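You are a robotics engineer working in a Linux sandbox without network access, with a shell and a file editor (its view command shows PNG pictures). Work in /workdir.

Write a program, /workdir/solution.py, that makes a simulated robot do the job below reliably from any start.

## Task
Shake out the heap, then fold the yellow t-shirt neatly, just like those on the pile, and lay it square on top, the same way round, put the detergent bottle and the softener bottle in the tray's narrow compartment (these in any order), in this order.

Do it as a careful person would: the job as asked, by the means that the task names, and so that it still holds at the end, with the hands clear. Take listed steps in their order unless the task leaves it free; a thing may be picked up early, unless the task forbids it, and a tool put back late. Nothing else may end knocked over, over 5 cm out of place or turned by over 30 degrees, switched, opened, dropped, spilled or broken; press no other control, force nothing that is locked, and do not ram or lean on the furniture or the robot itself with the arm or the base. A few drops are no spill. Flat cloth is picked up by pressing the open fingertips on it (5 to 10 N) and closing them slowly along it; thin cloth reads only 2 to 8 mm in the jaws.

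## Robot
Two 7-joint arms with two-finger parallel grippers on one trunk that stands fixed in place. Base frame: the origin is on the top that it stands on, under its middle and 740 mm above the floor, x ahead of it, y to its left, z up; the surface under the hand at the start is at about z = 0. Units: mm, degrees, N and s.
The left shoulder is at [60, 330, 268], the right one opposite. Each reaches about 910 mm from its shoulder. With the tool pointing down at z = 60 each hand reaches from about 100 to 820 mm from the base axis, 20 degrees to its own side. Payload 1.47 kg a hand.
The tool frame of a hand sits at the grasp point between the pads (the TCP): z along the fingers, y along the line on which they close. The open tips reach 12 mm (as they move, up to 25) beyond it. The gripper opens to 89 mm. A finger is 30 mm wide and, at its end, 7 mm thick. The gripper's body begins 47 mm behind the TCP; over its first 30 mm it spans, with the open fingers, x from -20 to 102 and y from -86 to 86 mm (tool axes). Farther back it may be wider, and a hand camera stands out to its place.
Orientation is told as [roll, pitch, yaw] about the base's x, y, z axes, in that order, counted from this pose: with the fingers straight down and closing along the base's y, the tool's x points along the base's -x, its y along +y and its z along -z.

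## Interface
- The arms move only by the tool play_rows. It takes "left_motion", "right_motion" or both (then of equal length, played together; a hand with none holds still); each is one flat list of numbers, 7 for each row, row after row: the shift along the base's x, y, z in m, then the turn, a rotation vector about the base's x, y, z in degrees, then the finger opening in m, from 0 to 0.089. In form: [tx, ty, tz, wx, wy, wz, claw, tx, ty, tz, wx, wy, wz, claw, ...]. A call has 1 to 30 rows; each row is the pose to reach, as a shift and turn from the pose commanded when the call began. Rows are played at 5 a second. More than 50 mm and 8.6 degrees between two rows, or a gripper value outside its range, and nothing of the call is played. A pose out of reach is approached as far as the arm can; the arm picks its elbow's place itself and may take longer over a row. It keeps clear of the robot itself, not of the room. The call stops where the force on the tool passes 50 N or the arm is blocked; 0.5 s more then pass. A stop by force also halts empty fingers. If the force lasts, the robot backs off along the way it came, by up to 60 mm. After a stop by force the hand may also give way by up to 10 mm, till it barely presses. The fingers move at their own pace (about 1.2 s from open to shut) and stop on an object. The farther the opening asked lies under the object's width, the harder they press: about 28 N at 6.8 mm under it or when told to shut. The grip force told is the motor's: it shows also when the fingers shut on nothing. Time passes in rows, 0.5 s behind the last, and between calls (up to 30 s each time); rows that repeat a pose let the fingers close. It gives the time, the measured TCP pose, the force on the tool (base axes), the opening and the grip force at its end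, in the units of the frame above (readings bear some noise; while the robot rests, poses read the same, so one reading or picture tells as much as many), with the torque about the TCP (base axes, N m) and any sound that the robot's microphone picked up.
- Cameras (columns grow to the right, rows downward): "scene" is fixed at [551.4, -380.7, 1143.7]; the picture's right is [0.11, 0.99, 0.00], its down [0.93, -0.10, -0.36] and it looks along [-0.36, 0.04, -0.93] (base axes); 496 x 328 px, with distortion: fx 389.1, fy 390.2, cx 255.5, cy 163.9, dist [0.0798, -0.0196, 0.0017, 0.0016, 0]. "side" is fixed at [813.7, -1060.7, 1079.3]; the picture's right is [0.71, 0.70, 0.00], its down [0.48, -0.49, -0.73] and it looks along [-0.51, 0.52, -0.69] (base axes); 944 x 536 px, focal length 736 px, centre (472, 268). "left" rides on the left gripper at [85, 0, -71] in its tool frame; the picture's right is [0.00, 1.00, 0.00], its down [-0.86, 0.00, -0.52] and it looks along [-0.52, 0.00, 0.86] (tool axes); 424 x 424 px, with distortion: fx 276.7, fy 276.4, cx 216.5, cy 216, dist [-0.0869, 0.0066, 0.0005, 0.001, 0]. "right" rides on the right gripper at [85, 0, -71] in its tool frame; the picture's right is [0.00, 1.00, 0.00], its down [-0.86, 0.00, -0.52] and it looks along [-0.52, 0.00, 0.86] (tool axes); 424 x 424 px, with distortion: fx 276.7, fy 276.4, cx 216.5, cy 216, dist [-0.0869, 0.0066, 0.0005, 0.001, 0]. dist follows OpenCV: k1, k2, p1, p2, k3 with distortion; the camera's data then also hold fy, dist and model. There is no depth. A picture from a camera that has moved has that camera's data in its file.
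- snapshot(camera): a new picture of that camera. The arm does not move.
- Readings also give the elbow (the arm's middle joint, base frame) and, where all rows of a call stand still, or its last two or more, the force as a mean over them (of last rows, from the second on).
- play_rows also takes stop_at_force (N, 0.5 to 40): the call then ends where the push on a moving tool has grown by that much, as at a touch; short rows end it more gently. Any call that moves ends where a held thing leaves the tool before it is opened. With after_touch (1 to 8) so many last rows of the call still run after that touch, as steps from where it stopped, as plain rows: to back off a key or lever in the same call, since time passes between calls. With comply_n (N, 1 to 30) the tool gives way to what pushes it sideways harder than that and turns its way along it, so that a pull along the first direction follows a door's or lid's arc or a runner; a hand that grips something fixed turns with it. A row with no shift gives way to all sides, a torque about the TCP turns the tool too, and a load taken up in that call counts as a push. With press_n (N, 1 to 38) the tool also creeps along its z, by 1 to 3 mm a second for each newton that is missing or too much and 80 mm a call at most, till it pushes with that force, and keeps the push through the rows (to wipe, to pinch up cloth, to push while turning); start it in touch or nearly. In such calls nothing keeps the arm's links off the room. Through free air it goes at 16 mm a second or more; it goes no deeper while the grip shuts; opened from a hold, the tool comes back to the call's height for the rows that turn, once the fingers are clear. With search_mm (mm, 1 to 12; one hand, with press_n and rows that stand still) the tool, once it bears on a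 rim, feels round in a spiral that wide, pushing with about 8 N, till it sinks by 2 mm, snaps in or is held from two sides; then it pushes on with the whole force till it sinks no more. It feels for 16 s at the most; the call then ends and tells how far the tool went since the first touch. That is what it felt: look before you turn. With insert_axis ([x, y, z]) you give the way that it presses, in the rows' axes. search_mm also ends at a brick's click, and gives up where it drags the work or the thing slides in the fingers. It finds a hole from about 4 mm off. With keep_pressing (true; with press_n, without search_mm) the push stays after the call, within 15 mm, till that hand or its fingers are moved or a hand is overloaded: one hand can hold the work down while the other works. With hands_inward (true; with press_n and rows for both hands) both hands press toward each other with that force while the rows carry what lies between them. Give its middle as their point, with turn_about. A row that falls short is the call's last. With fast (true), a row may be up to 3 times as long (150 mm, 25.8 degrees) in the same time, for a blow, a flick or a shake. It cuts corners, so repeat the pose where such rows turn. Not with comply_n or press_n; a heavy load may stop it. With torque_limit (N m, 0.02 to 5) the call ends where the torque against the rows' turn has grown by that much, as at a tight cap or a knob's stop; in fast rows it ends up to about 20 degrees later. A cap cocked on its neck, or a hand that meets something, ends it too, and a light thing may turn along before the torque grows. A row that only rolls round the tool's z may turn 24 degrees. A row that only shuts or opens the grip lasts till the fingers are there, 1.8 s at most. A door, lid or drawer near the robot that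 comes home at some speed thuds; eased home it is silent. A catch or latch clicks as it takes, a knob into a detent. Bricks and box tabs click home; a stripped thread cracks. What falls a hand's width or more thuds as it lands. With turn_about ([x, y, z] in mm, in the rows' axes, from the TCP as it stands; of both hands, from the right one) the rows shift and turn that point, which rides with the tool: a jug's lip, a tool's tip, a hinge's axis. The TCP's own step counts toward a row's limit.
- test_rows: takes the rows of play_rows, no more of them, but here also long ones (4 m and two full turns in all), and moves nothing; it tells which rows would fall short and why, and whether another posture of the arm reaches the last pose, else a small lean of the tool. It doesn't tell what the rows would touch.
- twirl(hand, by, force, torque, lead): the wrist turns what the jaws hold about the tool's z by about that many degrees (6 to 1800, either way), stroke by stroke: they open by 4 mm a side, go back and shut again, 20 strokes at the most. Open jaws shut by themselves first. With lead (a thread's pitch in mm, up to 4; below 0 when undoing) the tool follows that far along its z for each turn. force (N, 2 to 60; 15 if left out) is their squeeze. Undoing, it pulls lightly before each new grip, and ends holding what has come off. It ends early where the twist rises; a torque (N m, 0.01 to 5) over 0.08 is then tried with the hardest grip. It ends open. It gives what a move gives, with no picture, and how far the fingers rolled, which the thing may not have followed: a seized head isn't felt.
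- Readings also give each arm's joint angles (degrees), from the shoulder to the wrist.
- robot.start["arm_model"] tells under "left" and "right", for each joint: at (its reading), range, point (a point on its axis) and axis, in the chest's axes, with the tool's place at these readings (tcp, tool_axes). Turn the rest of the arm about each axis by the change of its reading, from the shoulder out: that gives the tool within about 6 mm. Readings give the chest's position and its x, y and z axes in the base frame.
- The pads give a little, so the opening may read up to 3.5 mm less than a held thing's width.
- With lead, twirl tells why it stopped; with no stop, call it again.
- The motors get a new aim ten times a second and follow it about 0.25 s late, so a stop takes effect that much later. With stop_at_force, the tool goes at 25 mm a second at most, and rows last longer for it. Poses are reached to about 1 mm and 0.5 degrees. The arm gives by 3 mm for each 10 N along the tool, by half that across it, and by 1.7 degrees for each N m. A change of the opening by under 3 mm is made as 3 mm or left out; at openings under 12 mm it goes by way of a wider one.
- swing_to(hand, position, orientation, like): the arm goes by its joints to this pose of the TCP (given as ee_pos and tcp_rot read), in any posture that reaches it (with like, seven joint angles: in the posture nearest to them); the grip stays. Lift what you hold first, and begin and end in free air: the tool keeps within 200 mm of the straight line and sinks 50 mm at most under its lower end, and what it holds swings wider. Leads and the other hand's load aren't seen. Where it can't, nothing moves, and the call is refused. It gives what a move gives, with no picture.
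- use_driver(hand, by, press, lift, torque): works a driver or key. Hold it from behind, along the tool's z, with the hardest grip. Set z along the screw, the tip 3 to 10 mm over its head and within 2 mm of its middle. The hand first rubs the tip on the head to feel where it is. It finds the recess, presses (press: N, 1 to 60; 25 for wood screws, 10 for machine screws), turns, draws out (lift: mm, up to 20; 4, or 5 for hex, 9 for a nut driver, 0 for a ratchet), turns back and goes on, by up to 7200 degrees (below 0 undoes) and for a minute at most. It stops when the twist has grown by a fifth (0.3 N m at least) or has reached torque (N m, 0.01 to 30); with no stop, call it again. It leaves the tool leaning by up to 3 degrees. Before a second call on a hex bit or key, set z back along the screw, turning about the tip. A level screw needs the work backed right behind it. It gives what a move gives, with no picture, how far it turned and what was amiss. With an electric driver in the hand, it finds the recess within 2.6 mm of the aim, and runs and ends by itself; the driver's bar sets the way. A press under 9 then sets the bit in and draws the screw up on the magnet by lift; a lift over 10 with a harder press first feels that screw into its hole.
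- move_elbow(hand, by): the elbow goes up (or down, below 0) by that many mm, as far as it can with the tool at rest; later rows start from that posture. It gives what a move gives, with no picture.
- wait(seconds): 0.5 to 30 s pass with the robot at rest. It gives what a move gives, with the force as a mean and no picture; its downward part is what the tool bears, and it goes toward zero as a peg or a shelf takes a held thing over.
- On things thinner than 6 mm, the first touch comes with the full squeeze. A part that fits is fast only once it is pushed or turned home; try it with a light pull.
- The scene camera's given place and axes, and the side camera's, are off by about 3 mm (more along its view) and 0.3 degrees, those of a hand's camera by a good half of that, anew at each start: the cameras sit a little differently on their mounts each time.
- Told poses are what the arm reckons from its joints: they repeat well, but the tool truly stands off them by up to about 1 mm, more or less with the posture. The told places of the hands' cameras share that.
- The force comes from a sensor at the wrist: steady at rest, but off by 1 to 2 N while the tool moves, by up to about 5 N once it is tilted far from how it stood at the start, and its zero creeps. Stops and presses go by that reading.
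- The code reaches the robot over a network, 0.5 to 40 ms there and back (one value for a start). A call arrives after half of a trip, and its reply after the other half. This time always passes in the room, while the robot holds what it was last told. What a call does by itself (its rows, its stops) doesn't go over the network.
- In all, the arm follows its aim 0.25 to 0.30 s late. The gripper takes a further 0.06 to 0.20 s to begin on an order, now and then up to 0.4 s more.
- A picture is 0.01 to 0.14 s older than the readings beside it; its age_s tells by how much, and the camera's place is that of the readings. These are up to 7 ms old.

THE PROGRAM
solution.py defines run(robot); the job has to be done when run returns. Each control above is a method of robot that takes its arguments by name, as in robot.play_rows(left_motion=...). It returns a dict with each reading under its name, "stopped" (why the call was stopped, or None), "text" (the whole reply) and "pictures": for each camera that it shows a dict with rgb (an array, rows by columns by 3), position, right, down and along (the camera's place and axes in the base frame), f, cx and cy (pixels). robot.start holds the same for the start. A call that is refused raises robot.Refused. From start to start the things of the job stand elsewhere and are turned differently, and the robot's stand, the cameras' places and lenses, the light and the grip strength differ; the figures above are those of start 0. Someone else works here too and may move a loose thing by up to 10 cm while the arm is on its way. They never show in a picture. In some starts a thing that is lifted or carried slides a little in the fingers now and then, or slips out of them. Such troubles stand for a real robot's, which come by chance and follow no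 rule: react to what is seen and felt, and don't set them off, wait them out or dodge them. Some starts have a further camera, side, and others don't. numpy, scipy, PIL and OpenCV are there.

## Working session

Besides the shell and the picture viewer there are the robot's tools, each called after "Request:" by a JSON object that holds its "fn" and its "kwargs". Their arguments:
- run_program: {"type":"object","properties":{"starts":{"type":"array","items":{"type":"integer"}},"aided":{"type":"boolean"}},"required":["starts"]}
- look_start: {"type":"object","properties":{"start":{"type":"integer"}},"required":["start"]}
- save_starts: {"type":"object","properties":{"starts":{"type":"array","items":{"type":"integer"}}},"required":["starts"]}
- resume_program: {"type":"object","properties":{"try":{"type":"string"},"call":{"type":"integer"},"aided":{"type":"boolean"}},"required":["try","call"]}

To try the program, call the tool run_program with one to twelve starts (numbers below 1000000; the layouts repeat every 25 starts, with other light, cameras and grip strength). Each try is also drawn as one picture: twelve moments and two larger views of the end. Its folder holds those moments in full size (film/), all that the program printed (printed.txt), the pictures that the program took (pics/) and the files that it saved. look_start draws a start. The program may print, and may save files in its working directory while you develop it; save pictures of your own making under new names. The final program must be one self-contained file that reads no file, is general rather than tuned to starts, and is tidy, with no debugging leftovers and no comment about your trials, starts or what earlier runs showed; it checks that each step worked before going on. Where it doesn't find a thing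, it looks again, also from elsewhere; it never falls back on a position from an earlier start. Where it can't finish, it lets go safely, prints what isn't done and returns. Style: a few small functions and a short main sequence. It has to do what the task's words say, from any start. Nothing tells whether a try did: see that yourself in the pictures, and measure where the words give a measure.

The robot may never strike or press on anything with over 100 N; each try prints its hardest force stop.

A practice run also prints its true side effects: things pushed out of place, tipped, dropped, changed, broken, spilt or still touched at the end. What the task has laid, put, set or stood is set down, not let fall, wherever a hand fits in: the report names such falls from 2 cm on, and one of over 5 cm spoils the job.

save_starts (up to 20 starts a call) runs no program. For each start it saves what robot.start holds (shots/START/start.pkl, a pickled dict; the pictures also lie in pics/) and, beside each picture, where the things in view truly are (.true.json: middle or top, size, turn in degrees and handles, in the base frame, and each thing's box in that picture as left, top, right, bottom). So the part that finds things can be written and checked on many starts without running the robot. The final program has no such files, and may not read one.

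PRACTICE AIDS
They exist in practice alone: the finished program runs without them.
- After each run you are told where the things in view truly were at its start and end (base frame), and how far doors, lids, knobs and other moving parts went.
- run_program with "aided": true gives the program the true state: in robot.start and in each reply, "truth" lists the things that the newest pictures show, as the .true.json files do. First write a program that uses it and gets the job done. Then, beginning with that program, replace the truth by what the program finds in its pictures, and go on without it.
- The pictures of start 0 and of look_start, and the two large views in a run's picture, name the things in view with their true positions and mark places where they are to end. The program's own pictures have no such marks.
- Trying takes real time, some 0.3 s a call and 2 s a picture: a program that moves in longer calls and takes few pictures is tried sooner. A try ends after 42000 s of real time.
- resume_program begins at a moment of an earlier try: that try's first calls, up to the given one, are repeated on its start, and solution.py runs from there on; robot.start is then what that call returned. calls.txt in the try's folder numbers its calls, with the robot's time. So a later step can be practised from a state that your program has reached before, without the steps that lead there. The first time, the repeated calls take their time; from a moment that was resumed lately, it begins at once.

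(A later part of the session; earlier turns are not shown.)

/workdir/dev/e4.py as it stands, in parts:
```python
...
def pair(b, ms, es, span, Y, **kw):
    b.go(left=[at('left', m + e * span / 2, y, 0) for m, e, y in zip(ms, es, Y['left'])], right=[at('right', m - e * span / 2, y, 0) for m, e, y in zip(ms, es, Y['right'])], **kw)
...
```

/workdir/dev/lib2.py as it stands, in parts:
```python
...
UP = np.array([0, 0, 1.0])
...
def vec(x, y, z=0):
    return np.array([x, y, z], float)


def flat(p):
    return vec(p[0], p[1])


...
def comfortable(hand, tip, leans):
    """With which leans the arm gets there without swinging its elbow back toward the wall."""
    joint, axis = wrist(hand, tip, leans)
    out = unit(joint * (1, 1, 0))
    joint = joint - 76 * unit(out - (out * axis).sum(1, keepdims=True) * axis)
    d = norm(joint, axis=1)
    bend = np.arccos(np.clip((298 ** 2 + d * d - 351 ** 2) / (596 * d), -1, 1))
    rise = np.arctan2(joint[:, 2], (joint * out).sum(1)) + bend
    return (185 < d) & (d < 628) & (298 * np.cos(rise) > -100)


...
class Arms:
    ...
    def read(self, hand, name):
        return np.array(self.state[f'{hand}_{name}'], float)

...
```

```bash
cd /workdir; cat dev/dbg.py dev/see2.py
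```

```text
import pickle, time
np.set_printoptions(precision=1, suppress=True, linewidth=200)
LOG = open('log.txt', 'w'); T0 = time.time(); NCALL = [0]
def log(*a): print(*[round(float(x), 2) if isinstance(x, (float, np.floating)) else x for x in a], file=LOG, flush=True)
def dbg_reply(arms, rep):
    NCALL[0] += 1
    if rep.get('stopped'): log('STOP', NCALL[0], rep['stopped']); show(arms, 'stop')
    for l in rep['text'].split('\n'):
        if not l.startswith(('left', 'right', 'time', 'chest', 'stops so far', 'hardest press', 'stopped')): log('TEXT', l)
def show(arms, tag=''):
    log('TIME', tag, arms.state['time'], round(time.time() - T0), 'call', NCALL[0])
    for h in HANDS:
        p = arms.pose(h)
        log('  ', h[0], p[0].round(), round(p[1]), p[2][:2].round(), 'F', arms.read(h, 'ft_force'), 'w', arms.read(h, 'grip_width'), 'q', arms.read(h, 'joint angles').round().astype(int))
def dbg_picture(arms, rep, camera, name):
    NCALL[0] += 1
    for t in rep.get('truth') or []:
        if t['name'] == 'yellow t-shirt':
            log('TRUTH', name, np.array(t['own_corners'] + [t['neck']]).astype(int).tolist(), {k: v for k, v in t.items() if k not in ('name', 'corners', 'own_corners', 'neck', 'box', 'centre')})
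    if name: pickle.dump((rep['pictures'][camera], rep.get('truth')), open(name + '.pkl', 'wb'))
def side(arms, name):
    if 'side' in arms.robot.start['pictures']: arms.picture('side', name)
def truth(robot, name):
    return max([t for t in robot.start['truth'] if t['name'] == name], key=lambda t: t.get('centre', [0, 0, 0])[2])
STARTS = {(-52,-624):0,(-12,-678):1,(-25,-558):2,(37,-564):3,(72,-638):4,(66,-649):5,(44,-648):6,(91,-563):7,(52,-559):8,(-62,-656):9,(-60,-575):10,(-34,-647):11,(67,-582):12,(64,-555):13,(50,-668):14,(-14,-550):15,(104,-542):16,(-13,-577):17,(-50,-646):18,(48,-555):19,(121,-663):20,(1,-673):21,(-52,-649):22,(39,-615):23,(145,-657):24}
def which(robot):
    c = truth(robot, 'yellow t-shirt')['centre']
    return STARTS[min(STARTS, key=lambda k: np.hypot(k[0] - c[0], k[1] - c[1]))]


# ---------------------------------------------------------------- seeing

CELL = 2.0
GRID = np.stack(np.meshgrid(np.arange(-260, 720, CELL), np.arange(-860, 460, CELL), [0.0], indexing='ij'), -1)[:, :, 0]


def project(picture, points):
    axes = np.array([picture['right'], picture['down'], picture['along']])
    c = (points - np.array(picture['position'])) @ axes.T
    depth = np.where(c[..., 2] > 1, c[..., 2], np.nan)
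    x, y = c[..., 0] / depth, c[..., 1] / depth
    k1, k2, p1, p2, k3 = picture.get('dist', np.zeros(5))
    r2 = np.where(x * x + y * y < 2.2, x * x + y * y, np.nan)
    gain = 1 + r2 * (k1 + r2 * (k2 + r2 * k3))
    u = picture['f'] * (x * gain + 2 * p1 * x * y + p2 * (r2 + 2 * x * x)) + picture['cx']
    v = picture.get('fy', picture['f']) * (y * gain + p1 * (r2 + 2 * y * y) + 2 * p2 * x * y) + picture['cy']
    return np.nan_to_num(np.stack([u, v], -1), nan=-99).astype(np.float32)


def from_above(picture, height=3):
    """The picture's colours on the grid, taken to lie at that height; black where unseen."""
    uv = project(picture, GRID + height * UP)
    rgb = cv2.remap(picture['rgb'], uv[..., 0], uv[..., 1], cv2.INTER_LINEAR)
    return cv2.GaussianBlur(rgb.astype(np.float32), (0, 0), 0.7)


def yellow(rgb):
    r, g, b = np.moveaxis(rgb, -1, 0)
    return (b + 2 < 0.29 * (r + g)) & (g > 0.58 * r) & (r > g)


def largest(mask):
    labels, count = ndi.label(ndi.binary_opening(mask))
    return ndi.binary_fill_holes(labels == 1 + np.argmax(np.bincount(labels.ravel(), minlength=2)[1:]))


def extreme(points, direction):
    reach = points @ direction
    return points[reach > reach.max() - 2.5].mean(0)


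def inward(points, tip, radius=20):
    return unit(points[norm(points - tip, axis=1) < radius].mean(0) - tip)


def match(mask, depth, angles, half):
    """Fits an edge pattern to the mask's outline and gives (score, origin, angle).

    depth(along, across) is how far a point lies inside the pattern, NaN where it has no say."""
    rows, cols = np.nonzero(mask)
    n = int(half / CELL)
    window = np.s_[max(rows.min() - 10, 0):rows.max() + 10, max(cols.min() - 10, 0):cols.max() + 10]
    image = np.pad(mask[window] * np.float32(2) - 1, n, constant_values=-1)
    x, y = np.mgrid[-n:n + 1, -n:n + 1] * CELL
    best = -1, None, None
    for angle in angles:
        c, s = toward(angle)[:2]
        d = np.nan_to_num(depth(c * x + s * y, c * y - s * x), nan=99)
        weight = np.where(abs(d) < 20, np.clip(d / 3, -1, 1), 0).astype(np.float32)
        score = cv2.matchTemplate(image, weight, cv2.TM_CCORR) / abs(weight).sum()
        i, j = np.unravel_index(score.argmax(), score.shape)
        best = max(best, (score[i, j], GRID[window][i, j], angle), key=lambda fit: fit[0])
    return best


def hem_end(along, across, width=310):
    return np.where(along < 130, np.minimum(along, width / 2 - abs(across)), np.nan)


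def collar_end(along, across):
    s = abs(across)
    return np.where(s < 135, along - np.interp(s, [0, 35, 48, 54, 62, 135], [16, 12, 0, 0, 12, 43]), np.nan)


def edges(points, direction, trim=0.15):
    """The median near and far edges of a cloth along `direction`."""
    along, lane = points @ direction, (points @ np.cross(UP, direction) // 6).astype(int)
    lanes = np.unique(lane)
    lanes = lanes[int(trim * len(lanes)):len(lanes) - int(trim * len(lanes))]
    return np.median(ndi.minimum(along, lane, lanes)), np.median(ndi.maximum(along, lane, lanes))
```

```bash
cd /workdir; cat dev/e6.py; cat dev/fake2.py
```

```text
PARK = at('left', vec(380, 190, 305), -20, 89)
OVERVIEW = (vec(482, -280, 465), 0, vec(4, 0), 89)
def shirt_in(picture, height=3):
    return largest(yellow(from_above(picture, height)) & (GRID[..., 1] < -12))
def overview(arms, name):
    arms.move(FAST, {'left': [PARK], 'right': [OVERVIEW]})
    return shirt_in(arms.picture('right', name))
def close_together(tips):
    return len(tips) == 2 and norm(tips['left'] - tips['right']) < 190
def both(tips, yaws, grip, lean=vec(0, 0)):
    leans = {h: lean for h in tips}
    if close_together(tips):
        gap = tips['left'] - tips['right']
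        facing = max(toward(yaws['right']) @ unit(gap), -toward(yaws['left']) @ unit(gap)) > 0.6
        leans = shared_leans(tips, lean, np.clip(((185 if facing else 165) - norm(gap)) / 4, 0, 8))
    return {h: at(h, tips[h], yaws[h], grip, leans[h]) for h in tips}
def pinch(arms, grips, opening=30, drift={}, above=80, force=7, tries=2, before=None):
    """grips: hand -> (point, yaw)"""
    tips, yaws = ({h: g[i] for h, g in grips.items()} for i in (0, 1))
    low = both(tips, yaws, opening); high = both({h: p + above * UP for h, p in tips.items()}, yaws, opening)
    ways = {h: [high[h]] for h in grips}
    if close_together(tips):
        ways['left'].insert(0, at('left', high['left'][0] + vec(40, 150, 60), yaws['left'], opening))
    if before: low = {h: (tips[h], *before[h][1:3], opening) for h in grips}
    else: arms.move(FAST, ways)
    for h, (p, yaw, lean, w) in low.items():
        x, y = tool(yaw, lean).apply(np.eye(3)[:2])
        low[h] = (p + UP * (3 + 15 * abs(x[2]) + (opening / 2 + 7) * abs(y[2])), yaw, lean, w)
    arms.move(SLOW, {h: [p] for h, p in low.items()})
    steps = [(0, opening)] + [(1 - w / opening, w) for w in np.arange(opening - 8, 12, -8)] + [(1, 0)] * (2 if drift else 1)
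    arms.play({h: [(arms.tip(h) + t * drift.get(h, 0), *arms.pose(h)[1:3], w) for t, w in steps] for h in grips}, press_n=force)
    show(arms, 'pinched')
    missed = {h: g for h, g in grips.items() if arms.read(h, 'grip_width') < 1.3}
    if missed and tries > 1:
        arms.move(SLOW, {h: [(None, None, None, opening + 10), (arms.tip(h) + 25 * UP, None, None, None)] for h in missed})
        pinch(arms, missed, opening + 10, {}, 25, force + 2, tries - 1, low)
def let_go(arms, hands, away=vec(0, 0, 100), opening=30):
    arms.move(SLOW, {h: [(None, None, None, opening)] for h in hands})
    tips, yaws = {h: arms.tip(h) + away for h in hands}, {h: arms.yaw(h) for h in hands}
    ways = {h: [(arms.tip(h) + 35 * UP, None, None, None), high] for h, high in both(tips, yaws, opening).items()}
    if close_together(tips):
        ways['left'].append(at('left', tips['left'] + vec(0, 150, 60), yaws['left']))
    arms.move(BRISK, ways)
class Pair:
    def __init__(s, arms, span=None):
        s.arms = arms; d = flat(arms.tip('left') - arms.tip('right'))
        s.span = span or norm(d); s.turn = heading(d); s.mid = (arms.tip('left') + arms.tip('right')) / 2
        s.yaw = {h: arms.yaw(h) - s.turn for h in HANDS}
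    def move(s, pace, mids, turn=None, lean=vec(0, 0)):
        ways = []
        turns = np.linspace(s.turn, s.turn if turn is None else s.turn + wrap(turn - s.turn), len(mids) + 1)[1:]
        for s.mid, s.turn in zip(mids, turns):
            half = toward(s.turn) * s.span / 2
            ways.append(both({'left': s.mid + half, 'right': s.mid - half}, {h: s.turn + s.yaw[h] for h in HANDS}, 0, lean))
        return s.arms.move(pace, {h: [w[h] for w in ways] for h in HANDS})
    def stretch(s, limit=1.5, most=7, step=15):
        for i in range(most):
            f = (s.arms.read('right', 'ft_force') - s.arms.read('left', 'ft_force')) @ toward(s.turn) / 2
            log('span', s.span, f)
            if f > limit: break
            s.span += 2 * step if f < 0.6 else step
            s.move(SLOW, [s.mid])
def shake(arms, hands, by, times=2):
    P = {h: arms.pose(h) for h in hands}
    arms.play({h: [(P[h][0] - dz * UP, *P[h][1:]) for dz in (by, 0) * times] for h in hands}, fast=True)

def to_state_a(arms, c):
    arms.move(FAST, {'right': [looking(c + vec(60, -110, 350), 120, 70)], 'left': [at('left', vec(380, 120, 380), -30)]})
    P = GRID[largest(yellow(from_above(arms.picture('right', 'heap'))) & (GRID[..., 1] < -12) & (GRID[..., 0] < 260))]
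    t = extreme(P, toward(-65)); d = inward(P, t)
    pinch(arms, {'right': (t + d * 7, jaws_along('right', t, d))})
    arms.move(BRISK, {'right': [(t + vec(60, 0, 275), None, None, 0), at('right', vec(300, -580, 575), -30), at('right', vec(400, -330, 625), 0)]})
    shake(arms, ['right'], 90)
    arms.move(BRISK, {'right': [at('right', vec(*q), 20) for q in ([360, -90, 565], [360, -90, 475], [360, -260, 235], [360, -540, 65])], 'left': [at('left', vec(340, 220, 420), -50)]})
    arms.move(FAST, {'left': [looking(vec(350, -130, 420), 110, 100)]})
    P = GRID[shirt_in(arms.picture('left', 'drag'))]
    t = extreme(P, toward(90)); d = inward(P, t, 25)
    pinch(arms, {'left': (t + d * 16, jaws_along('left', t, d))}, 34)
    pair = Pair(arms, 440); pair.move(BRISK, [vec(430, -270, 395)], 90); pair.stretch(); pair.span -= 10
    pair.move(BRISK, [vec(x, -280, z) for x, z in [(510, 395), (510, 315), (400, 145), (215, 12)]]); show(arms, 'laid A')
    let_go(arms, HANDS, vec(60, 0, 110))


def to_state_b(arms, turn, start, left, right, end_z):
    m = overview(arms, 'A')
    score, o, a = match(m, hem_end, range(150, 211, 2), 215); u, e = -toward(a), toward(a - 90)
    P = GRID[m]; lo, hi = edges(P[(P - o) @ u > -100], e); o = o + e * ((lo + hi) / 2 - o @ e)
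    log('hem', score, o, a, hi - lo)
    if score < 0.75: raise RuntimeError('no hem')
    pinch(arms, {'left': (o + left[0] * e - 12 * u, a + left[1]), 'right': (o + right[0] * e - 12 * u, a + right[1])})
    pair = Pair(arms); u = toward(turn - 90)
    pair.move(BRISK, [(flat(pair.mid) + start) / 2 + 270 * UP, start + 510 * UP], turn); shake(arms, HANDS, 55); show(arms, 'hem up')
    pair.move((55, 12), [start + u * s + UP * z for s, z in [(0, 465), (70, 400), (165, 240), (365, end_z)]]); show(arms, 'laid B')

def see_collar(arms, hand, turn):
    arms.move(FAST, {hand: [looking(vec(450, -270, 400), 180, 60) if hand == 'right' else looking(vec(340, -30, 400), -95, 62)]})
    m = shirt_in(arms.picture(hand, 'B'))
    score, o, a = match(m, collar_end, range(turn - 110, turn - 69, 2), 160)
    log('collar', score, o, a)
    if score < 0.5: raise RuntimeError('no collar')
    return o, a, m

def hang_by_fold(arms, mid, turn):
    pair = Pair(arms); pair.span = min(pair.span + 10, 385)
    pair.move(BRISK, [flat(pair.mid) + UP * 200, flat(pair.mid) * 0.5 + vec(400, -280) * 0.5 + UP * 400], pair.turn + 0.3 * wrap(turn - pair.turn))
    pair.move(BRISK, [vec(400, -290, 410), vec(380, -290, 410), (vec(380, -290) + mid) / 2 + 410 * UP, mid + UP * 410], turn)
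    shake(arms, HANDS, 40, 1); pair.stretch(step=6, limit=1.2); show(arms, 'side up'); side(arms, 'hang_side')
    return pair

def arc(hand, p, yaw, n, d, k, end=12, short=18, lean=vec(0, 0)):
    return [at(hand, flat(p) + n * (d - short / 2) * (1 - np.cos(f)) + UP * (k * d * np.sin(f) + end * f / np.pi + 3), yaw, 0, lean * f / np.pi) for f in np.linspace(0, np.pi, 7)[1:]]

def pile_of(robot):
    t = truth(robot, 'folded yellow t-shirt'); log('pile', t['centre'], t['yaw'])
    return flat(t['centre']), toward(t['yaw'] % 180 - 90)

def finish(arms, c, hands, away, opening):
    show(arms, 'on pile'); let_go(arms, hands, away, opening)
    arms.move(FAST, {'left': [at('left', vec(370, 480, 330), 20, 89)], 'right': [at('right', c + vec(0, -200, 260), 0, 89), looking(c + vec(90, 0, 400), 180, 70)]})
    arms.picture('right', 'end'); side(arms, 'end_side'); show(arms, 'end')

def to_pile(arms, robot, last):
    c, g = pile_of(robot); near = c - g * 114.5; pair = Pair(arms)
    pair.move(SLOW, [flat(pair.mid) + UP * 150, flat(pair.mid) + UP * 310]); side(arms, 'carry_side')
    top = near + g * 0 + UP * 310
    pair.move(BRISK, [pair.mid + (top - pair.mid) * f for f in (0.2, 0.4, 0.6, 0.8, 1)], heading(g) + 90, -g * 15); side(arms, 'over_side')
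    pair.move(SLOW, [near + g * s + UP * z for s, z in [(-25, 290), (-15, 235), (70, 160), (140, 95), (last, 68)]], lean=-g * 10)
    finish(arms, c, HANDS, g * 10 + UP * 120, 36)

def strip_box(m, turn=90):
    P = GRID[m]; rect = cv2.minAreaRect(P[:, :2].astype(np.float32))
    turn = turn + (rect[2] - turn + 45) % 90 - 45
    a, n = toward(turn), toward(turn - 90); (a0, a1), (n0, n1) = edges(P, a, 0.3), edges(P, n)
    log('box', turn, 'along', a0, a1, a1 - a0, 'across', n0, n1, n1 - n0, 'rect', rect[1])
    return turn, a, n, a0, a1, n0, n1

def classic(arms, robot, k):
    to_state_b(arms, 90, vec(265, -260), (94, 90), (-115, 90), 20)
    let_go(arms, ['right'], vec(-40, 0, 130)); o, a, m = see_collar(arms, 'right', 90)
    pinch(arms, {'right': (o + toward(a + 90) * 94 + toward(a) * 44, a)}, 34)
    turn = 94; u = toward(turn - 90); end = vec(510, -350)
    pair = hang_by_fold(arms, end - u * 345, turn)
    pair.move(SLOW, [end - u * s + UP * z for s, z in [(345, 365), (280, 310), (215, 205), (100, 75), (0, 12)]]); show(arms, 'laid C')
    F1 = pair.mid @ u
    let_go(arms, HANDS); m = overview(arms, 'C'); P = GRID[m]; a = toward(turn)
    a0, a1 = (P @ a).min(), edges(P[P @ u > F1 - 220], a)[1]
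    n0, n1 = edges(P[P @ a > a1 - 200], u)
    log('C', a0, a1, n0, n1, n1 - n0, 'F1', F1)
    F2 = n1 - 185
    hem = extreme(P[P @ a > a1 - 60], unit(a - u)); pl = a * (a1 - 25) + u * (hem @ u + 13)
    Q = P[P @ a < a0 + 240]; cuff = extreme(Q, unit(-u - 0.35 * a)); pr = cuff + inward(P, cuff, 30) * 20
    while norm(flat(pr - SHOULDER['right'])) < 208: pr = pr + 3 * unit(u - 0.3 * a)
    log('fold2', pl, pr)
    pinch(arms, {'left': (pl, turn + 180), 'right': (pr, turn + 180)}, 32)
    arms.move((35, 8), {'left': arc('left', pl, turn + 180, u, F2 - pl @ u, 1.3, short=8), 'right': arc('right', pr, turn + 180, u, F2 - pr @ u, 0.8, short=12)}); show(arms, 'folded 2')
    let_go(arms, HANDS, vec(20, 0, 110)); m = overview(arms, 'D')
    turn, a, n, a0, a1, n0, n1 = strip_box(m, turn); P = GRID[m]; n0, n1 = edges(P[P @ a > a1 - 60], n); mid = a * (a1 - 18) + n * (n0 + n1) / 2; s = 64
    pinch(arms, {'left': (mid + n * s + 4 * UP, turn - 90), 'right': (mid - n * s + 4 * UP, turn + 78)}, 44)
    pair = Pair(arms); far = a0 + 225
    drag = far + 345 - (a1 - 18)
    pair.move(SLOW, [mid + a * 50 + UP * 90, mid + a * drag + UP * 150]); show(arms, 'dragged'); side(arms, 'dragged_side')
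    home = mid + a * (far + 45 - (a1 - 18))
    pair.move(SLOW, [home + a * s + UP * z for s, z in [(240, 200), (150, 185), (70, 115), (0, 25)]]); show(arms, 'halved')
    let_go(arms, HANDS, opening=36); m = overview(arms, 'E')
    turn, a, n, a0, a1, n0, n1 = strip_box(m, turn); P = GRID[m]; n0, n1 = edges(P[P @ a > a1 - 60], n); mid = a * (a1 - 18) + n * (n0 + n1) / 2 + 10 * UP
    pinch(arms, {'left': (mid + n * 75, turn - 90), 'right': (mid - n * 75, turn - 90)}, 54)
    to_pile(arms, robot, 212)

def ninja(arms, robot, k):
    to_state_b(arms, 70, vec(310, -195), (115, -90), (-94, -90), 45)
    let_go(arms, ['left'], vec(-40, 0, 130)); o, a, m = see_collar(arms, 'left', 70)
    pinch(arms, {'left': (o - toward(a + 90) * 94 + toward(a) * 44, a)}, 34)
    u = toward(20); H = vec(378, -282) - 79 * u
    pair = hang_by_fold(arms, H - 60 * u, 110)
    pair.move(SLOW, [H + x * u + z * UP for x, z in [(-60, 365), (10, 310), (80, 215), (200, 125), (298, 100)]]); show(arms, 'flap laid'); side(arms, 'C_side')
    pair.move(SLOW, [H + x * u + z * UP for x, z in [(250, 170), (178, 180), (108, 100), (73, 45), (0, 16)]]); show(arms, 'folded')
    let_go(arms, HANDS, vec(30, 0, 110)); m = overview(arms, 'D')
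    turn, a, n, a0, a1, n0, n1 = strip_box(m, 110); P = GRID[m]; n0, n1 = edges(P[abs(P @ a - a1 + 215) < 40], n)
    mid = a * (a1 - 200) + n * (n0 + n1) / 2 + 3 * UP
    w, s, d = [(30, (n1 - n0) / 2 - 9, 6), (50, (n1 - n0) / 2 - 16, 4)][(k // 3) % 2]
    pinch(arms, {'left': (mid + n * s, turn + 180), 'right': (mid - n * s, turn + 180)}, w, drift={'left': -n * d, 'right': n * d})
    to_pile(arms, robot, 200)

def half_first(arms, robot, k):
    to_state_b(arms, 90, vec(255, -260), (112, -90), (-112, 90), 20)
    let_go(arms, HANDS, vec(-40, 0, 130)); m = overview(arms, 'B')
    score, o, a = match(m, collar_end, range(-20, 21, 2), 160); log('collar', score, o, a); u, e = toward(a), toward(a + 90)
    P = GRID[m]; n0, n1 = edges(P[abs((P - o) @ u - 222) < 25], e); mid = o + u * 222; mid = mid + e * ((n0 + n1) / 2 - mid @ e); s = (n1 - n0) / 2 - 32
    pinch(arms, {'left': (mid + e * s, a - 90), 'right': (mid - e * s, a + 90)}, 34)
    pair = Pair(arms); pair.move(BRISK, [flat(pair.mid) + 140 * UP, vec(265, -240, 290)], 90); shake(arms, HANDS, 30, 1); side(arms, 'hang_side')
    pair.move(SLOW, [vec(x, -240, z) for x, z in [(265, 245), (330, 190), (410, 80), (505, 14)]]); show(arms, 'laid half')
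    let_go(arms, HANDS); m = overview(arms, 'C')
    score, o, a = match(m, collar_end, range(-20, 21, 2), 160); u, e = toward(a), toward(a + 90)
    P = GRID[m]; far = edges(P[abs((P - o) @ e - 94) < 30], u)[1] - o @ u; log('collar', score, o, a, far)
    w = [40, 56][(k // 3) % 2]
    pinch(arms, {'left': (o + e * 92 + u * 48 + 3 * UP, a), 'right': (o + e * 92 + u * (far - 18) + 3 * UP, a)}, w)
    c, g = pile_of(robot); n = toward(heading(g) - 90); c0 = c; c = c + g * ((48 + far - 18) / 2 - far / 2) + 46 * UP
    pair = Pair(arms); pair.move(SLOW, [flat(pair.mid) + 200 * UP + vec(0, 30), flat(pair.mid) + 420 * UP + vec(0, 100)]); side(arms, 'carry_side')
    pair.move(BRISK, [(pair.mid + c + 380 * UP) / 2, c - n * 140 + 385 * UP], heading(g) + 180); shake(arms, HANDS, 20, 1); show(arms, 'over'); side(arms, 'over_side')
    pair.move(SLOW, [c + n * s + UP * z for s, z in [(-135, 355), (-70, 310), (30, 235), (130, 160), (186, 130)]]); side(arms, 'C_side')
    pair.move(SLOW, [c + n * s + UP * z for s, z in [(140, 175), (70, 178), (10, 110), (-20, 55), (-94 + w / 2, 24)]])
    finish(arms, c0, HANDS, UP * 120, 40)

def run(robot):
    arms = Arms(robot); k = which(robot)
    try:
        to_state_a(arms, flat(truth(robot, 'yellow t-shirt')['centre']))
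        (classic, ninja, half_first)[k % 3](arms, robot, k)
    except Exception:
        import traceback; log(traceback.format_exc())
"""Kinematics-only stand-in: row limits, reach, elbow, arm-arm clearance."""
import sys, os, pickle, json, numpy as np, cv2
sys.path.insert(0,'/workdir/dev')
import kin, cam
from scipy.spatial.transform import Rotation as Rot
class Refused(Exception): pass
def spheres(h,q,w):
    p,R,P,A=kin.fk(h,q); S=[]
    def seg(a,b,r,tag,n=5):
        for t in np.linspace(0,1,n): S.append((*(a+(b-a)*t),r,tag))
    sh=np.r_[kin.BASE[h],268]; j6=p-247*R[:,2]
    seg(sh*[1,1,0],sh*[1,1,.6],50,0); seg(sh,sh,72,1,1); seg(sh,P[3],55,2,6)
    a5=A[4]*np.sign(A[4]@(j6-P[3])); w5=P[4]+a5*((j6-P[4])@a5)
    seg(P[3],w5-a5*250,55,3,3); seg(w5-a5*250,w5,46,4,7); seg(w5,j6,52,5,3); seg(j6,p-130*R[:,2],42,6,4)
    for y in (-22,22): seg(p+R@[0,y,-130],p+R@[0,y,-85],34,7,2)
    for y in (-1,1): seg(p+R@[0,y*(32+w*.35),-65],p+R@[0,y*(w/2+2),12],16,8,4)
    seg(p+R@[92,0,-83],p+R@[50,0,-100],27,9,3)
    return np.array(S)
class Fake:
    Refused=Refused
    def __init__(s,k):
        s.start=cam.start(k); s.start['truth']=list(cam.things(k).values()); s.t=0; s.n=0
        s.q={h:np.array(s.start[h+'_joint angles']) for h in ('left','right')}
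        s.w={h:89. for h in s.q}; s.pose={h:kin.fk(h,s.q[h])[:2] for h in s.q}
    def read(s):
        d={'time':round(s.t,1),'stopped':None,'text':'time','pictures':{}}
        for h in s.q:
            p,R=s.pose[h]
            d.update({h+'_ee_pos':p.round(1).tolist(),h+'_tcp_rot':Rot.from_matrix(R@kin.R0.T).as_euler('xyz',degrees=True).round(1).tolist(),h+'_ft_force':[0,(2 if h=='right' else -2),0],h+'_grip_width':max(s.w[h],5),h+'_finger_force':0,h+'_joint angles':s.q[h].round(1).tolist()})
        return d
    def snapshot(s,camera):
        s.n+=1; d=s.read(); d['pictures']={camera:s.start['pictures'][camera]}; d['truth']=s.start['truth']; return d
    def wait(s,seconds): s.t+=seconds; return s.read()
    def play_rows(s,left_motion=None,right_motion=None,fast=False,**kw):
        s.n+=1; k=3 if fast else 1; M={h:np.array(m).reshape(-1,7) for h,m in (('left',left_motion),('right',right_motion)) if m is not None}
        P0=dict(s.pose); msg={}; n=len(next(iter(M.values()))); assert n<=30 and all(len(m)==n for m in M.values()); worst=12
        for i in range(n):
            for h,m in M.items():
                r=m[i]; p=P0[h][0]+r[:3]*1000; R=Rot.from_rotvec(r[3:6],degrees=True).as_matrix()@P0[h][1]; pp,RR=s.pose[h]
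                a=np.degrees(Rot.from_matrix(R@RR.T).magnitude())
                if np.linalg.norm(p-pp)>50*k or a>8.6*k: msg[h,'row']=(i,np.linalg.norm(p-pp),a)
                s.q[h],e,ea,P=kin.ik(h,p,R,s.q[h],it=10); s.pose[h]=(p,R); s.w[h]=r[6]*1000
                if e>4 or ea>2: msg[h,'short']=(i,p.round(),round(e),round(ea),s.q[h].round())
                if P[3][0]<-48 and P[3][0]<msg.get((h,'elbow'),(0,0,[0]))[2][0]: msg[h,'elbow']=(i,p.round(),P[3].round(),s.q[h].round())
                if abs(s.q[h][6])>165 or s.q[h][3]>176 or abs(s.q[h][4])>120: msg[h,'limit']=(i,p.round(),s.q[h].round())
            a,b=[spheres(h,s.q[h],s.w[h]) for h in s.q]
            D=np.linalg.norm(a[:,None,:3]-b[None,:,:3],axis=2)-a[:,None,3]-b[None,:,3]; u,v=np.unravel_index(D.argmin(),D.shape)
            if D.min()<worst+13: 
                if 'near' not in msg or D.min()<msg['near'][1]: msg['near']=(i,round(D.min()),'parts',a[u,4],b[v,4],s.pose['left'][0].round(),s.pose['right'][0].round())
        f=sys._getframe(1); tr=[]
        while f and f.f_code.co_name!='run': tr.append(f'{f.f_code.co_name}:{f.f_lineno}'); f=f.f_back
        for a,b in msg.items(): print('call',s.n,tr[-1],a,*b)
        s.t+=n*.2+.5+(4 if 'press_n' in kw else 0)
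        return s.read()
def poly(g,pts,o,a):
    c,s=np.cos(np.radians(a)),np.sin(np.radians(a)); P=np.array(pts,float)@np.array([[c,s],[-s,c]])+o
    m=np.zeros(g['GRID'].shape[:2],np.uint8); cv2.fillPoly(m,[((P-g['GRID'][0,0,:2])/2)[:,::-1].round().astype(np.int32)],1); return m>0
HALF=[(16,0),(12,35),(0,50),(12,62),(43,135),(110,245),(200,200),(175,157),(435,157)]
SHIRT=HALF+[(a,-s) for a,s in HALF[::-1]]
if __name__=='__main__':
    os.makedirs('/tmp/f',exist_ok=True); os.chdir('/tmp/f'); np.set_printoptions(suppress=True,linewidth=200)
    g={}; exec(open('/workdir/solution.py').read(),g)
    old=g['Arms'].picture; oldin=g['shirt_in']
    def picture(s,c,name=None):
        p=old(s,c,name)
        if name=='heap': return cam.L(f'/workdir/runs/00{6 if k<12 else 7}_start{k}/heap.pkl')[0]
        if name=='drag': return cam.L('/workdir/runs/007_start13/drag.pkl')[0]
        return dict(p,name=name)
    def shirt_in(p,*a,**kw):
        n=p.get('name')
        if n=='A': return poly(g,[(0,-155),(0,155),(-300,155),(-300,-155)],(485,-275),0)
        if n=='B': return poly(g,SHIRT,(280,-185),-20) if k%3==1 else poly(g,SHIRT,(215,-260),0)
        if n=='C' and k%3==2: return poly(g,np.minimum(SHIRT,(225,999)),(295,-240),0)
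        if n=='C': return poly(g,[(a,max(s,-94)) for a,s in SHIRT],(432,-580),94)
        if n=='D': return poly(g,[(a,np.clip(s,-94,94)) for a,s in SHIRT],*(((453,-478),110) if k%3==1 else ((432,-580),94)))
        if n=='E': return poly(g,[(a,np.clip(s,-94,94)) for a,s in np.minimum(SHIRT,(229,999))],(415,-355),94)
        return oldin(p,*a,**kw)
    g['Arms'].picture=picture; g['shirt_in']=shirt_in
    for k in map(int,sys.argv[1:]):
        f=Fake(k); print('start',k); g['run'](f); print('  time',round(f.t),'calls',f.n)
        t=open('log.txt').read()
        if 'Traceback' in t: print(t[t.index('Traceback'):][:1500]); break
```

View /workdir/start0/pics/000_side.png

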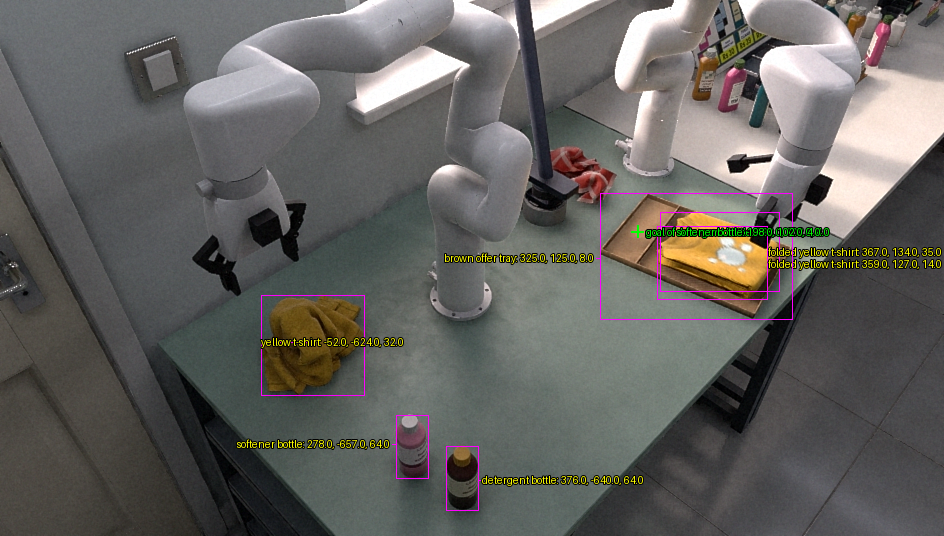

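```bash
cd /workdir; cat shots/0/pics/*scene*.true.json 2>/dev/null | head -150; ls shots/0 shots/0/pics; cat dev/top.py dev/mont.py dev/cam.py
```

```text
{"time_s": 0.0, "things": [{"name": "yellow t-shirt", "centre": [-52.0, -624.0, 32.0], "corners": [[26.0, -706.0, 4.0], [-56.0, -496.0, 8.0], [-130.0, -548.0, 2.0], [-19.0, -741.0, 3.0]], "top_z": 111.0, "own_corners": [[24.0, -647.0, 1.0], [-47.0, -629.0, 1.0], [-65.0, -514.0, 1.0], [-27.0, -715.0, 1.0]], "lies_open": 0.21, "neck": [-123.0, -573.0, 5.0], "box": [123, 94, 200, 152]}, {"name": "detergent bottle", "centre": [376.0, -640.0, 64.0], "size": [48.0, 48.0, 127.0], "yaw": 95.0, "tilt": 0, "foot_top_z": [0.0, 127.0], "box": [141, 245, 167, 268]}, {"name": "tray's narrow compartment", "top": [198.0, 102.0, 4.0], "size": [230.0, 74.0], "yaw": 100.0}, {"name": "softener bottle", "centre": [278.0, -657.0, 64.0], "size": [48.0, 48.0, 127.0], "yaw": 106.0, "tilt": 0, "foot_top_z": [0.0, 127.0], "box": [135, 210, 160, 234]}, {"name": "folded yellow t-shirt", "centre": [367.0, 134.0, 35.0], "size": [189.0, 229.0, 21.0], "yaw": 101.0, "tilt": 0, "foot_top_z": [25.0, 46.0], "box": [386, 185, 459, 258]}, {"name": "folded yellow t-shirt", "centre": [359.0, 127.0, 14.0], "size": [189.0, 229.0, 21.0], "yaw": 100.0, "tilt": 0, "foot_top_z": [2.0, 26.0], "box": [383, 187, 425, 259]}, {"name": "brown offer tray", "centre": [325.0, 125.0, 8.0], "size": [240.0, 340.0, 16.0], "yaw": 100.0, "tilt": 0, "foot_top_z": [0.0, 16.0], "box": [357, 150, 462, 284]}]}shots/0:
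pics
start.pkl

shots/0/pics:
000_left.json
000_left.png
000_left.true.json
000_right.json
000_right.png
000_right.true.json
000_scene.json
000_scene.png
000_scene.true.json
000_side.json
000_side.png
000_side.true.json
import sys
from cam import *
from mont import mont
def top(f,box=(80,620,-580,60),res=1.3,z=0,marks=True):
    try: p,tr=L(f)
    except Exception: return np.zeros((int((box[1]-box[0])/res),int((box[3]-box[2])/res),3),np.uint8)
    im=ortho(p,*box,z=z,res=res)[:,:,::-1].copy()
    im=np.clip(255*(im/np.percentile(im,99.5))**0.8,0,255).astype(np.uint8)
    for t in (tr or []) if marks else []:
        if t['name']=='yellow t-shirt':
            for i,q in enumerate(t['own_corners']+[t['neck']]):
                q=onplane(p,[np.nan_to_num(project(p,q))],z)[0]
                u=(int((q[1]-box[2])/res),int((q[0]-box[0])/res)); cv2.circle(im,u,2,(255,0,0),-1); cv2.putText(im,str(i+1),u,0,0.45,(0,0,255),1)
    cv2.putText(im,f.split('/')[-2][4:]+' '+f.split('/')[-1][:-4],(3,14),0,0.5,(255,255,255),1)
    return im
if __name__=='__main__':
    run,names,starts,cols,size=sys.argv[1:6]
    box=tuple(map(float,sys.argv[6].split(','))) if len(sys.argv)>6 else (80,620,-580,60)
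    res=max(box[1]-box[0],box[3]-box[2])/int(size)
    mont([top(f'/workdir/runs/{run}_start{s}/{n}.pkl',box,res) for s in starts.split(',') for n in names.split(',')],int(cols),int(size))
import sys,cv2,numpy as np,pickle
def load(f):
    if f.endswith('.pkl'):
        p=pickle.load(open(f,'rb')); p=p[0] if isinstance(p,tuple) else p
        return p['rgb'][:,:,::-1].copy()
    return cv2.imread(f)
def mont(files,cols,size,out='/workdir/dev/v.png',label=True):
    ims=[]
    for f in files:
        crop=None
        if isinstance(f,str):
            name=f
            if '@' in f: f,c=f.split('@'); crop=list(map(int,c.split(',')))
            try: im=load(f)
            except Exception: im=None
            if im is None: im=np.zeros((10,10,3),np.uint8)
        else: im=f; name=''
        if crop: im=im[crop[1]:crop[3],crop[0]:crop[2]]
        s=size/max(im.shape[:2]); im=cv2.resize(im,None,fx=s,fy=s,interpolation=cv2.INTER_CUBIC if s>1 else cv2.INTER_AREA)
        if label: cv2.putText(im,name.replace('runs/','').replace('pics/','').split('@')[0][-30:],(3,12),0,0.4,(255,255,255),1)
        ims.append(im)
    rows=[]
    for i in range(0,len(ims),cols):
        r=ims[i:i+cols]; H=max(a.shape[0] for a in r)
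        r=np.hstack([np.pad(a,((0,H-a.shape[0]),(0,0),(0,0))) for a in r]); rows.append(r)
    W=max(r.shape[1] for r in rows)
    cv2.imwrite(out,np.vstack([np.pad(r,((0,0),(0,W-r.shape[1]),(0,0))) for r in rows]))
if __name__=='__main__': mont(sys.argv[3:],int(sys.argv[1]),int(sys.argv[2]))
import numpy as np, cv2, pickle, json
def axes(p): return np.array([p['right'],p['down'],p['along']],float)
def project(p,P):
    P=np.asarray(P,float); c=(P-np.array(p['position']))@axes(p).T
    z=np.where(c[...,2]>1,c[...,2],np.nan); x=c[...,0]/z; y=c[...,1]/z
    k1,k2,p1,p2,k3=p.get('dist',np.zeros(5)); r2=x*x+y*y
    r2=np.where(r2<2.2,r2,np.nan)
    g=1+r2*(k1+r2*(k2+r2*k3))
    return np.stack([p['f']*(x*g+2*p1*x*y+p2*(r2+2*x*x))+p['cx'], p.get('fy',p['f'])*(y*g+p1*(r2+2*y*y)+2*p2*x*y)+p['cy']],-1)
def rays(p,uv):
    K=np.array([[p['f'],0,p['cx']],[0,p.get('fy',p['f']),p['cy']],[0,0,1]])
    n=cv2.undistortPoints(np.asarray(uv,float).reshape(-1,1,2),K,np.array(p.get('dist',np.zeros(5)),float)).reshape(-1,2)
    d=np.c_[n,np.ones(len(n))]@axes(p); return d/np.linalg.norm(d,axis=1)[:,None]
def onplane(p,uv,z=0):
    d=rays(p,uv); o=np.array(p['position']); return o+d*((z-o[2])/d[:,2])[:,None]
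def ortho(p,x0,x1,y0,y1,z=0,res=1.):
    X,Y=np.meshgrid(np.arange(x0,x1,res),np.arange(y0,y1,res),indexing='ij')
    uv=np.nan_to_num(project(p,np.stack([X,Y,np.full_like(X,z,dtype=float)],-1)),nan=-99).astype(np.float32)
    return cv2.remap(p['rgb'],uv[...,0],uv[...,1],cv2.INTER_CUBIC)
def tri(ps,uvs):
    A=np.zeros((3,3));b=np.zeros(3)
    for p,uv in zip(ps,uvs):
        d=rays(p,[uv])[0]; M=np.eye(3)-np.outer(d,d); A+=M; b+=M@np.array(p['position'])
    return np.linalg.solve(A,b)
def start(s): return pickle.load(open(f'/workdir/shots/{s}/start.pkl','rb'))
def things(s):
    import glob
    th={}
    for f in glob.glob(f'/workdir/shots/{s}/pics/*.true.json'):
        for t in json.load(open(f))['things']:
            if t['name'] not in th or t.get('centre',[0,0,0])[2]>th[t['name']].get('centre',[0,0,0])[2]: th[t['name']]=t
    return th
def L(f): return pickle.load(open(f,'rb'))
```

```bash
cd /workdir/dev; python3 - <<'E'
s=open('e6.py').read()
s=s.replace("{'left': (mid + e * s, a - 90), 'right': (mid - e * s, a + 90)}, 34)","{'left': (mid + e * s, a - 90), 'right': (mid - e * s, a - 90)}, 34)")
s=s.replace("[flat(pair.mid) + 200 * UP + vec(0, 30), flat(pair.mid) + 420 * UP + vec(0, 100)]","[flat(pair.mid) + 150 * UP + vec(0, 70), flat(pair.mid) + 400 * UP + vec(0, 170)]")
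open('e6.py','w').write(s)
s=open('lib2.py').read()
s=s.replace("(298 * np.cos(rise) > -100)","(298 * np.cos(rise) > -85)")
open('lib2.py','w').write(s)
E
cat lib2.py dbg.py see2.py e6.py > ../solution.py; python3 fake2.py 12 13 14
```

```text
start 12
call 24 classic:431 ('right', 'elbow') 0 [ 269. -365.  480.] [ -56. -311.  542.] [ -9. -33.  -0. 103.  -0. 120.  81.]
call 34 classic:435 ('right', 'elbow') 10 [ 181. -569.  435.] [ -69. -330.  536.] [ -12.  -34.  -31.  105.  -13.  114. -134.]
call 35 classic:435 ('right', 'elbow') 0 [ 181. -569.  395.] [ -75. -315.  533.] [ -17.  -36.  -29.  114.  -13.  108. -135.]
call 63 classic:460 near 5 24 parts 7.0 9.0 [ 481. -136.  254.] [ 325. -146.  255.]
  time 124 calls 72
start 13
call 24 ninja:463 ('right', 'elbow') 2 [ 278. -293.  480.] [ -55. -331.  543.] [  2. -33.   4. 102.   2. 118. -64.]
call 33 ninja:467 near 2 19 parts 5.0 3.0 [ 294. -265.  225.] [ 612. -441.  225.]
  time 94 calls 56
start 14
call 24 half_first:478 ('right', 'elbow') 2 [ 260. -373.  479.] [ -54. -309.  542.] [-11. -33.  -1. 102.  -0. 122.  79.]
call 44 half_first:491 near 5 21 parts 5.0 4.0 [339. -46. 258.] [504. -46. 258.]
call 46 half_first:492 near 2 22 parts 9.0 6.0 [372. 139. 439.] [537. 123. 441.]
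call 47 half_first:492 near 0 23 parts 9.0 6.0 [410. 286. 425.] [573. 260. 426.]
  time 93 calls 56
```

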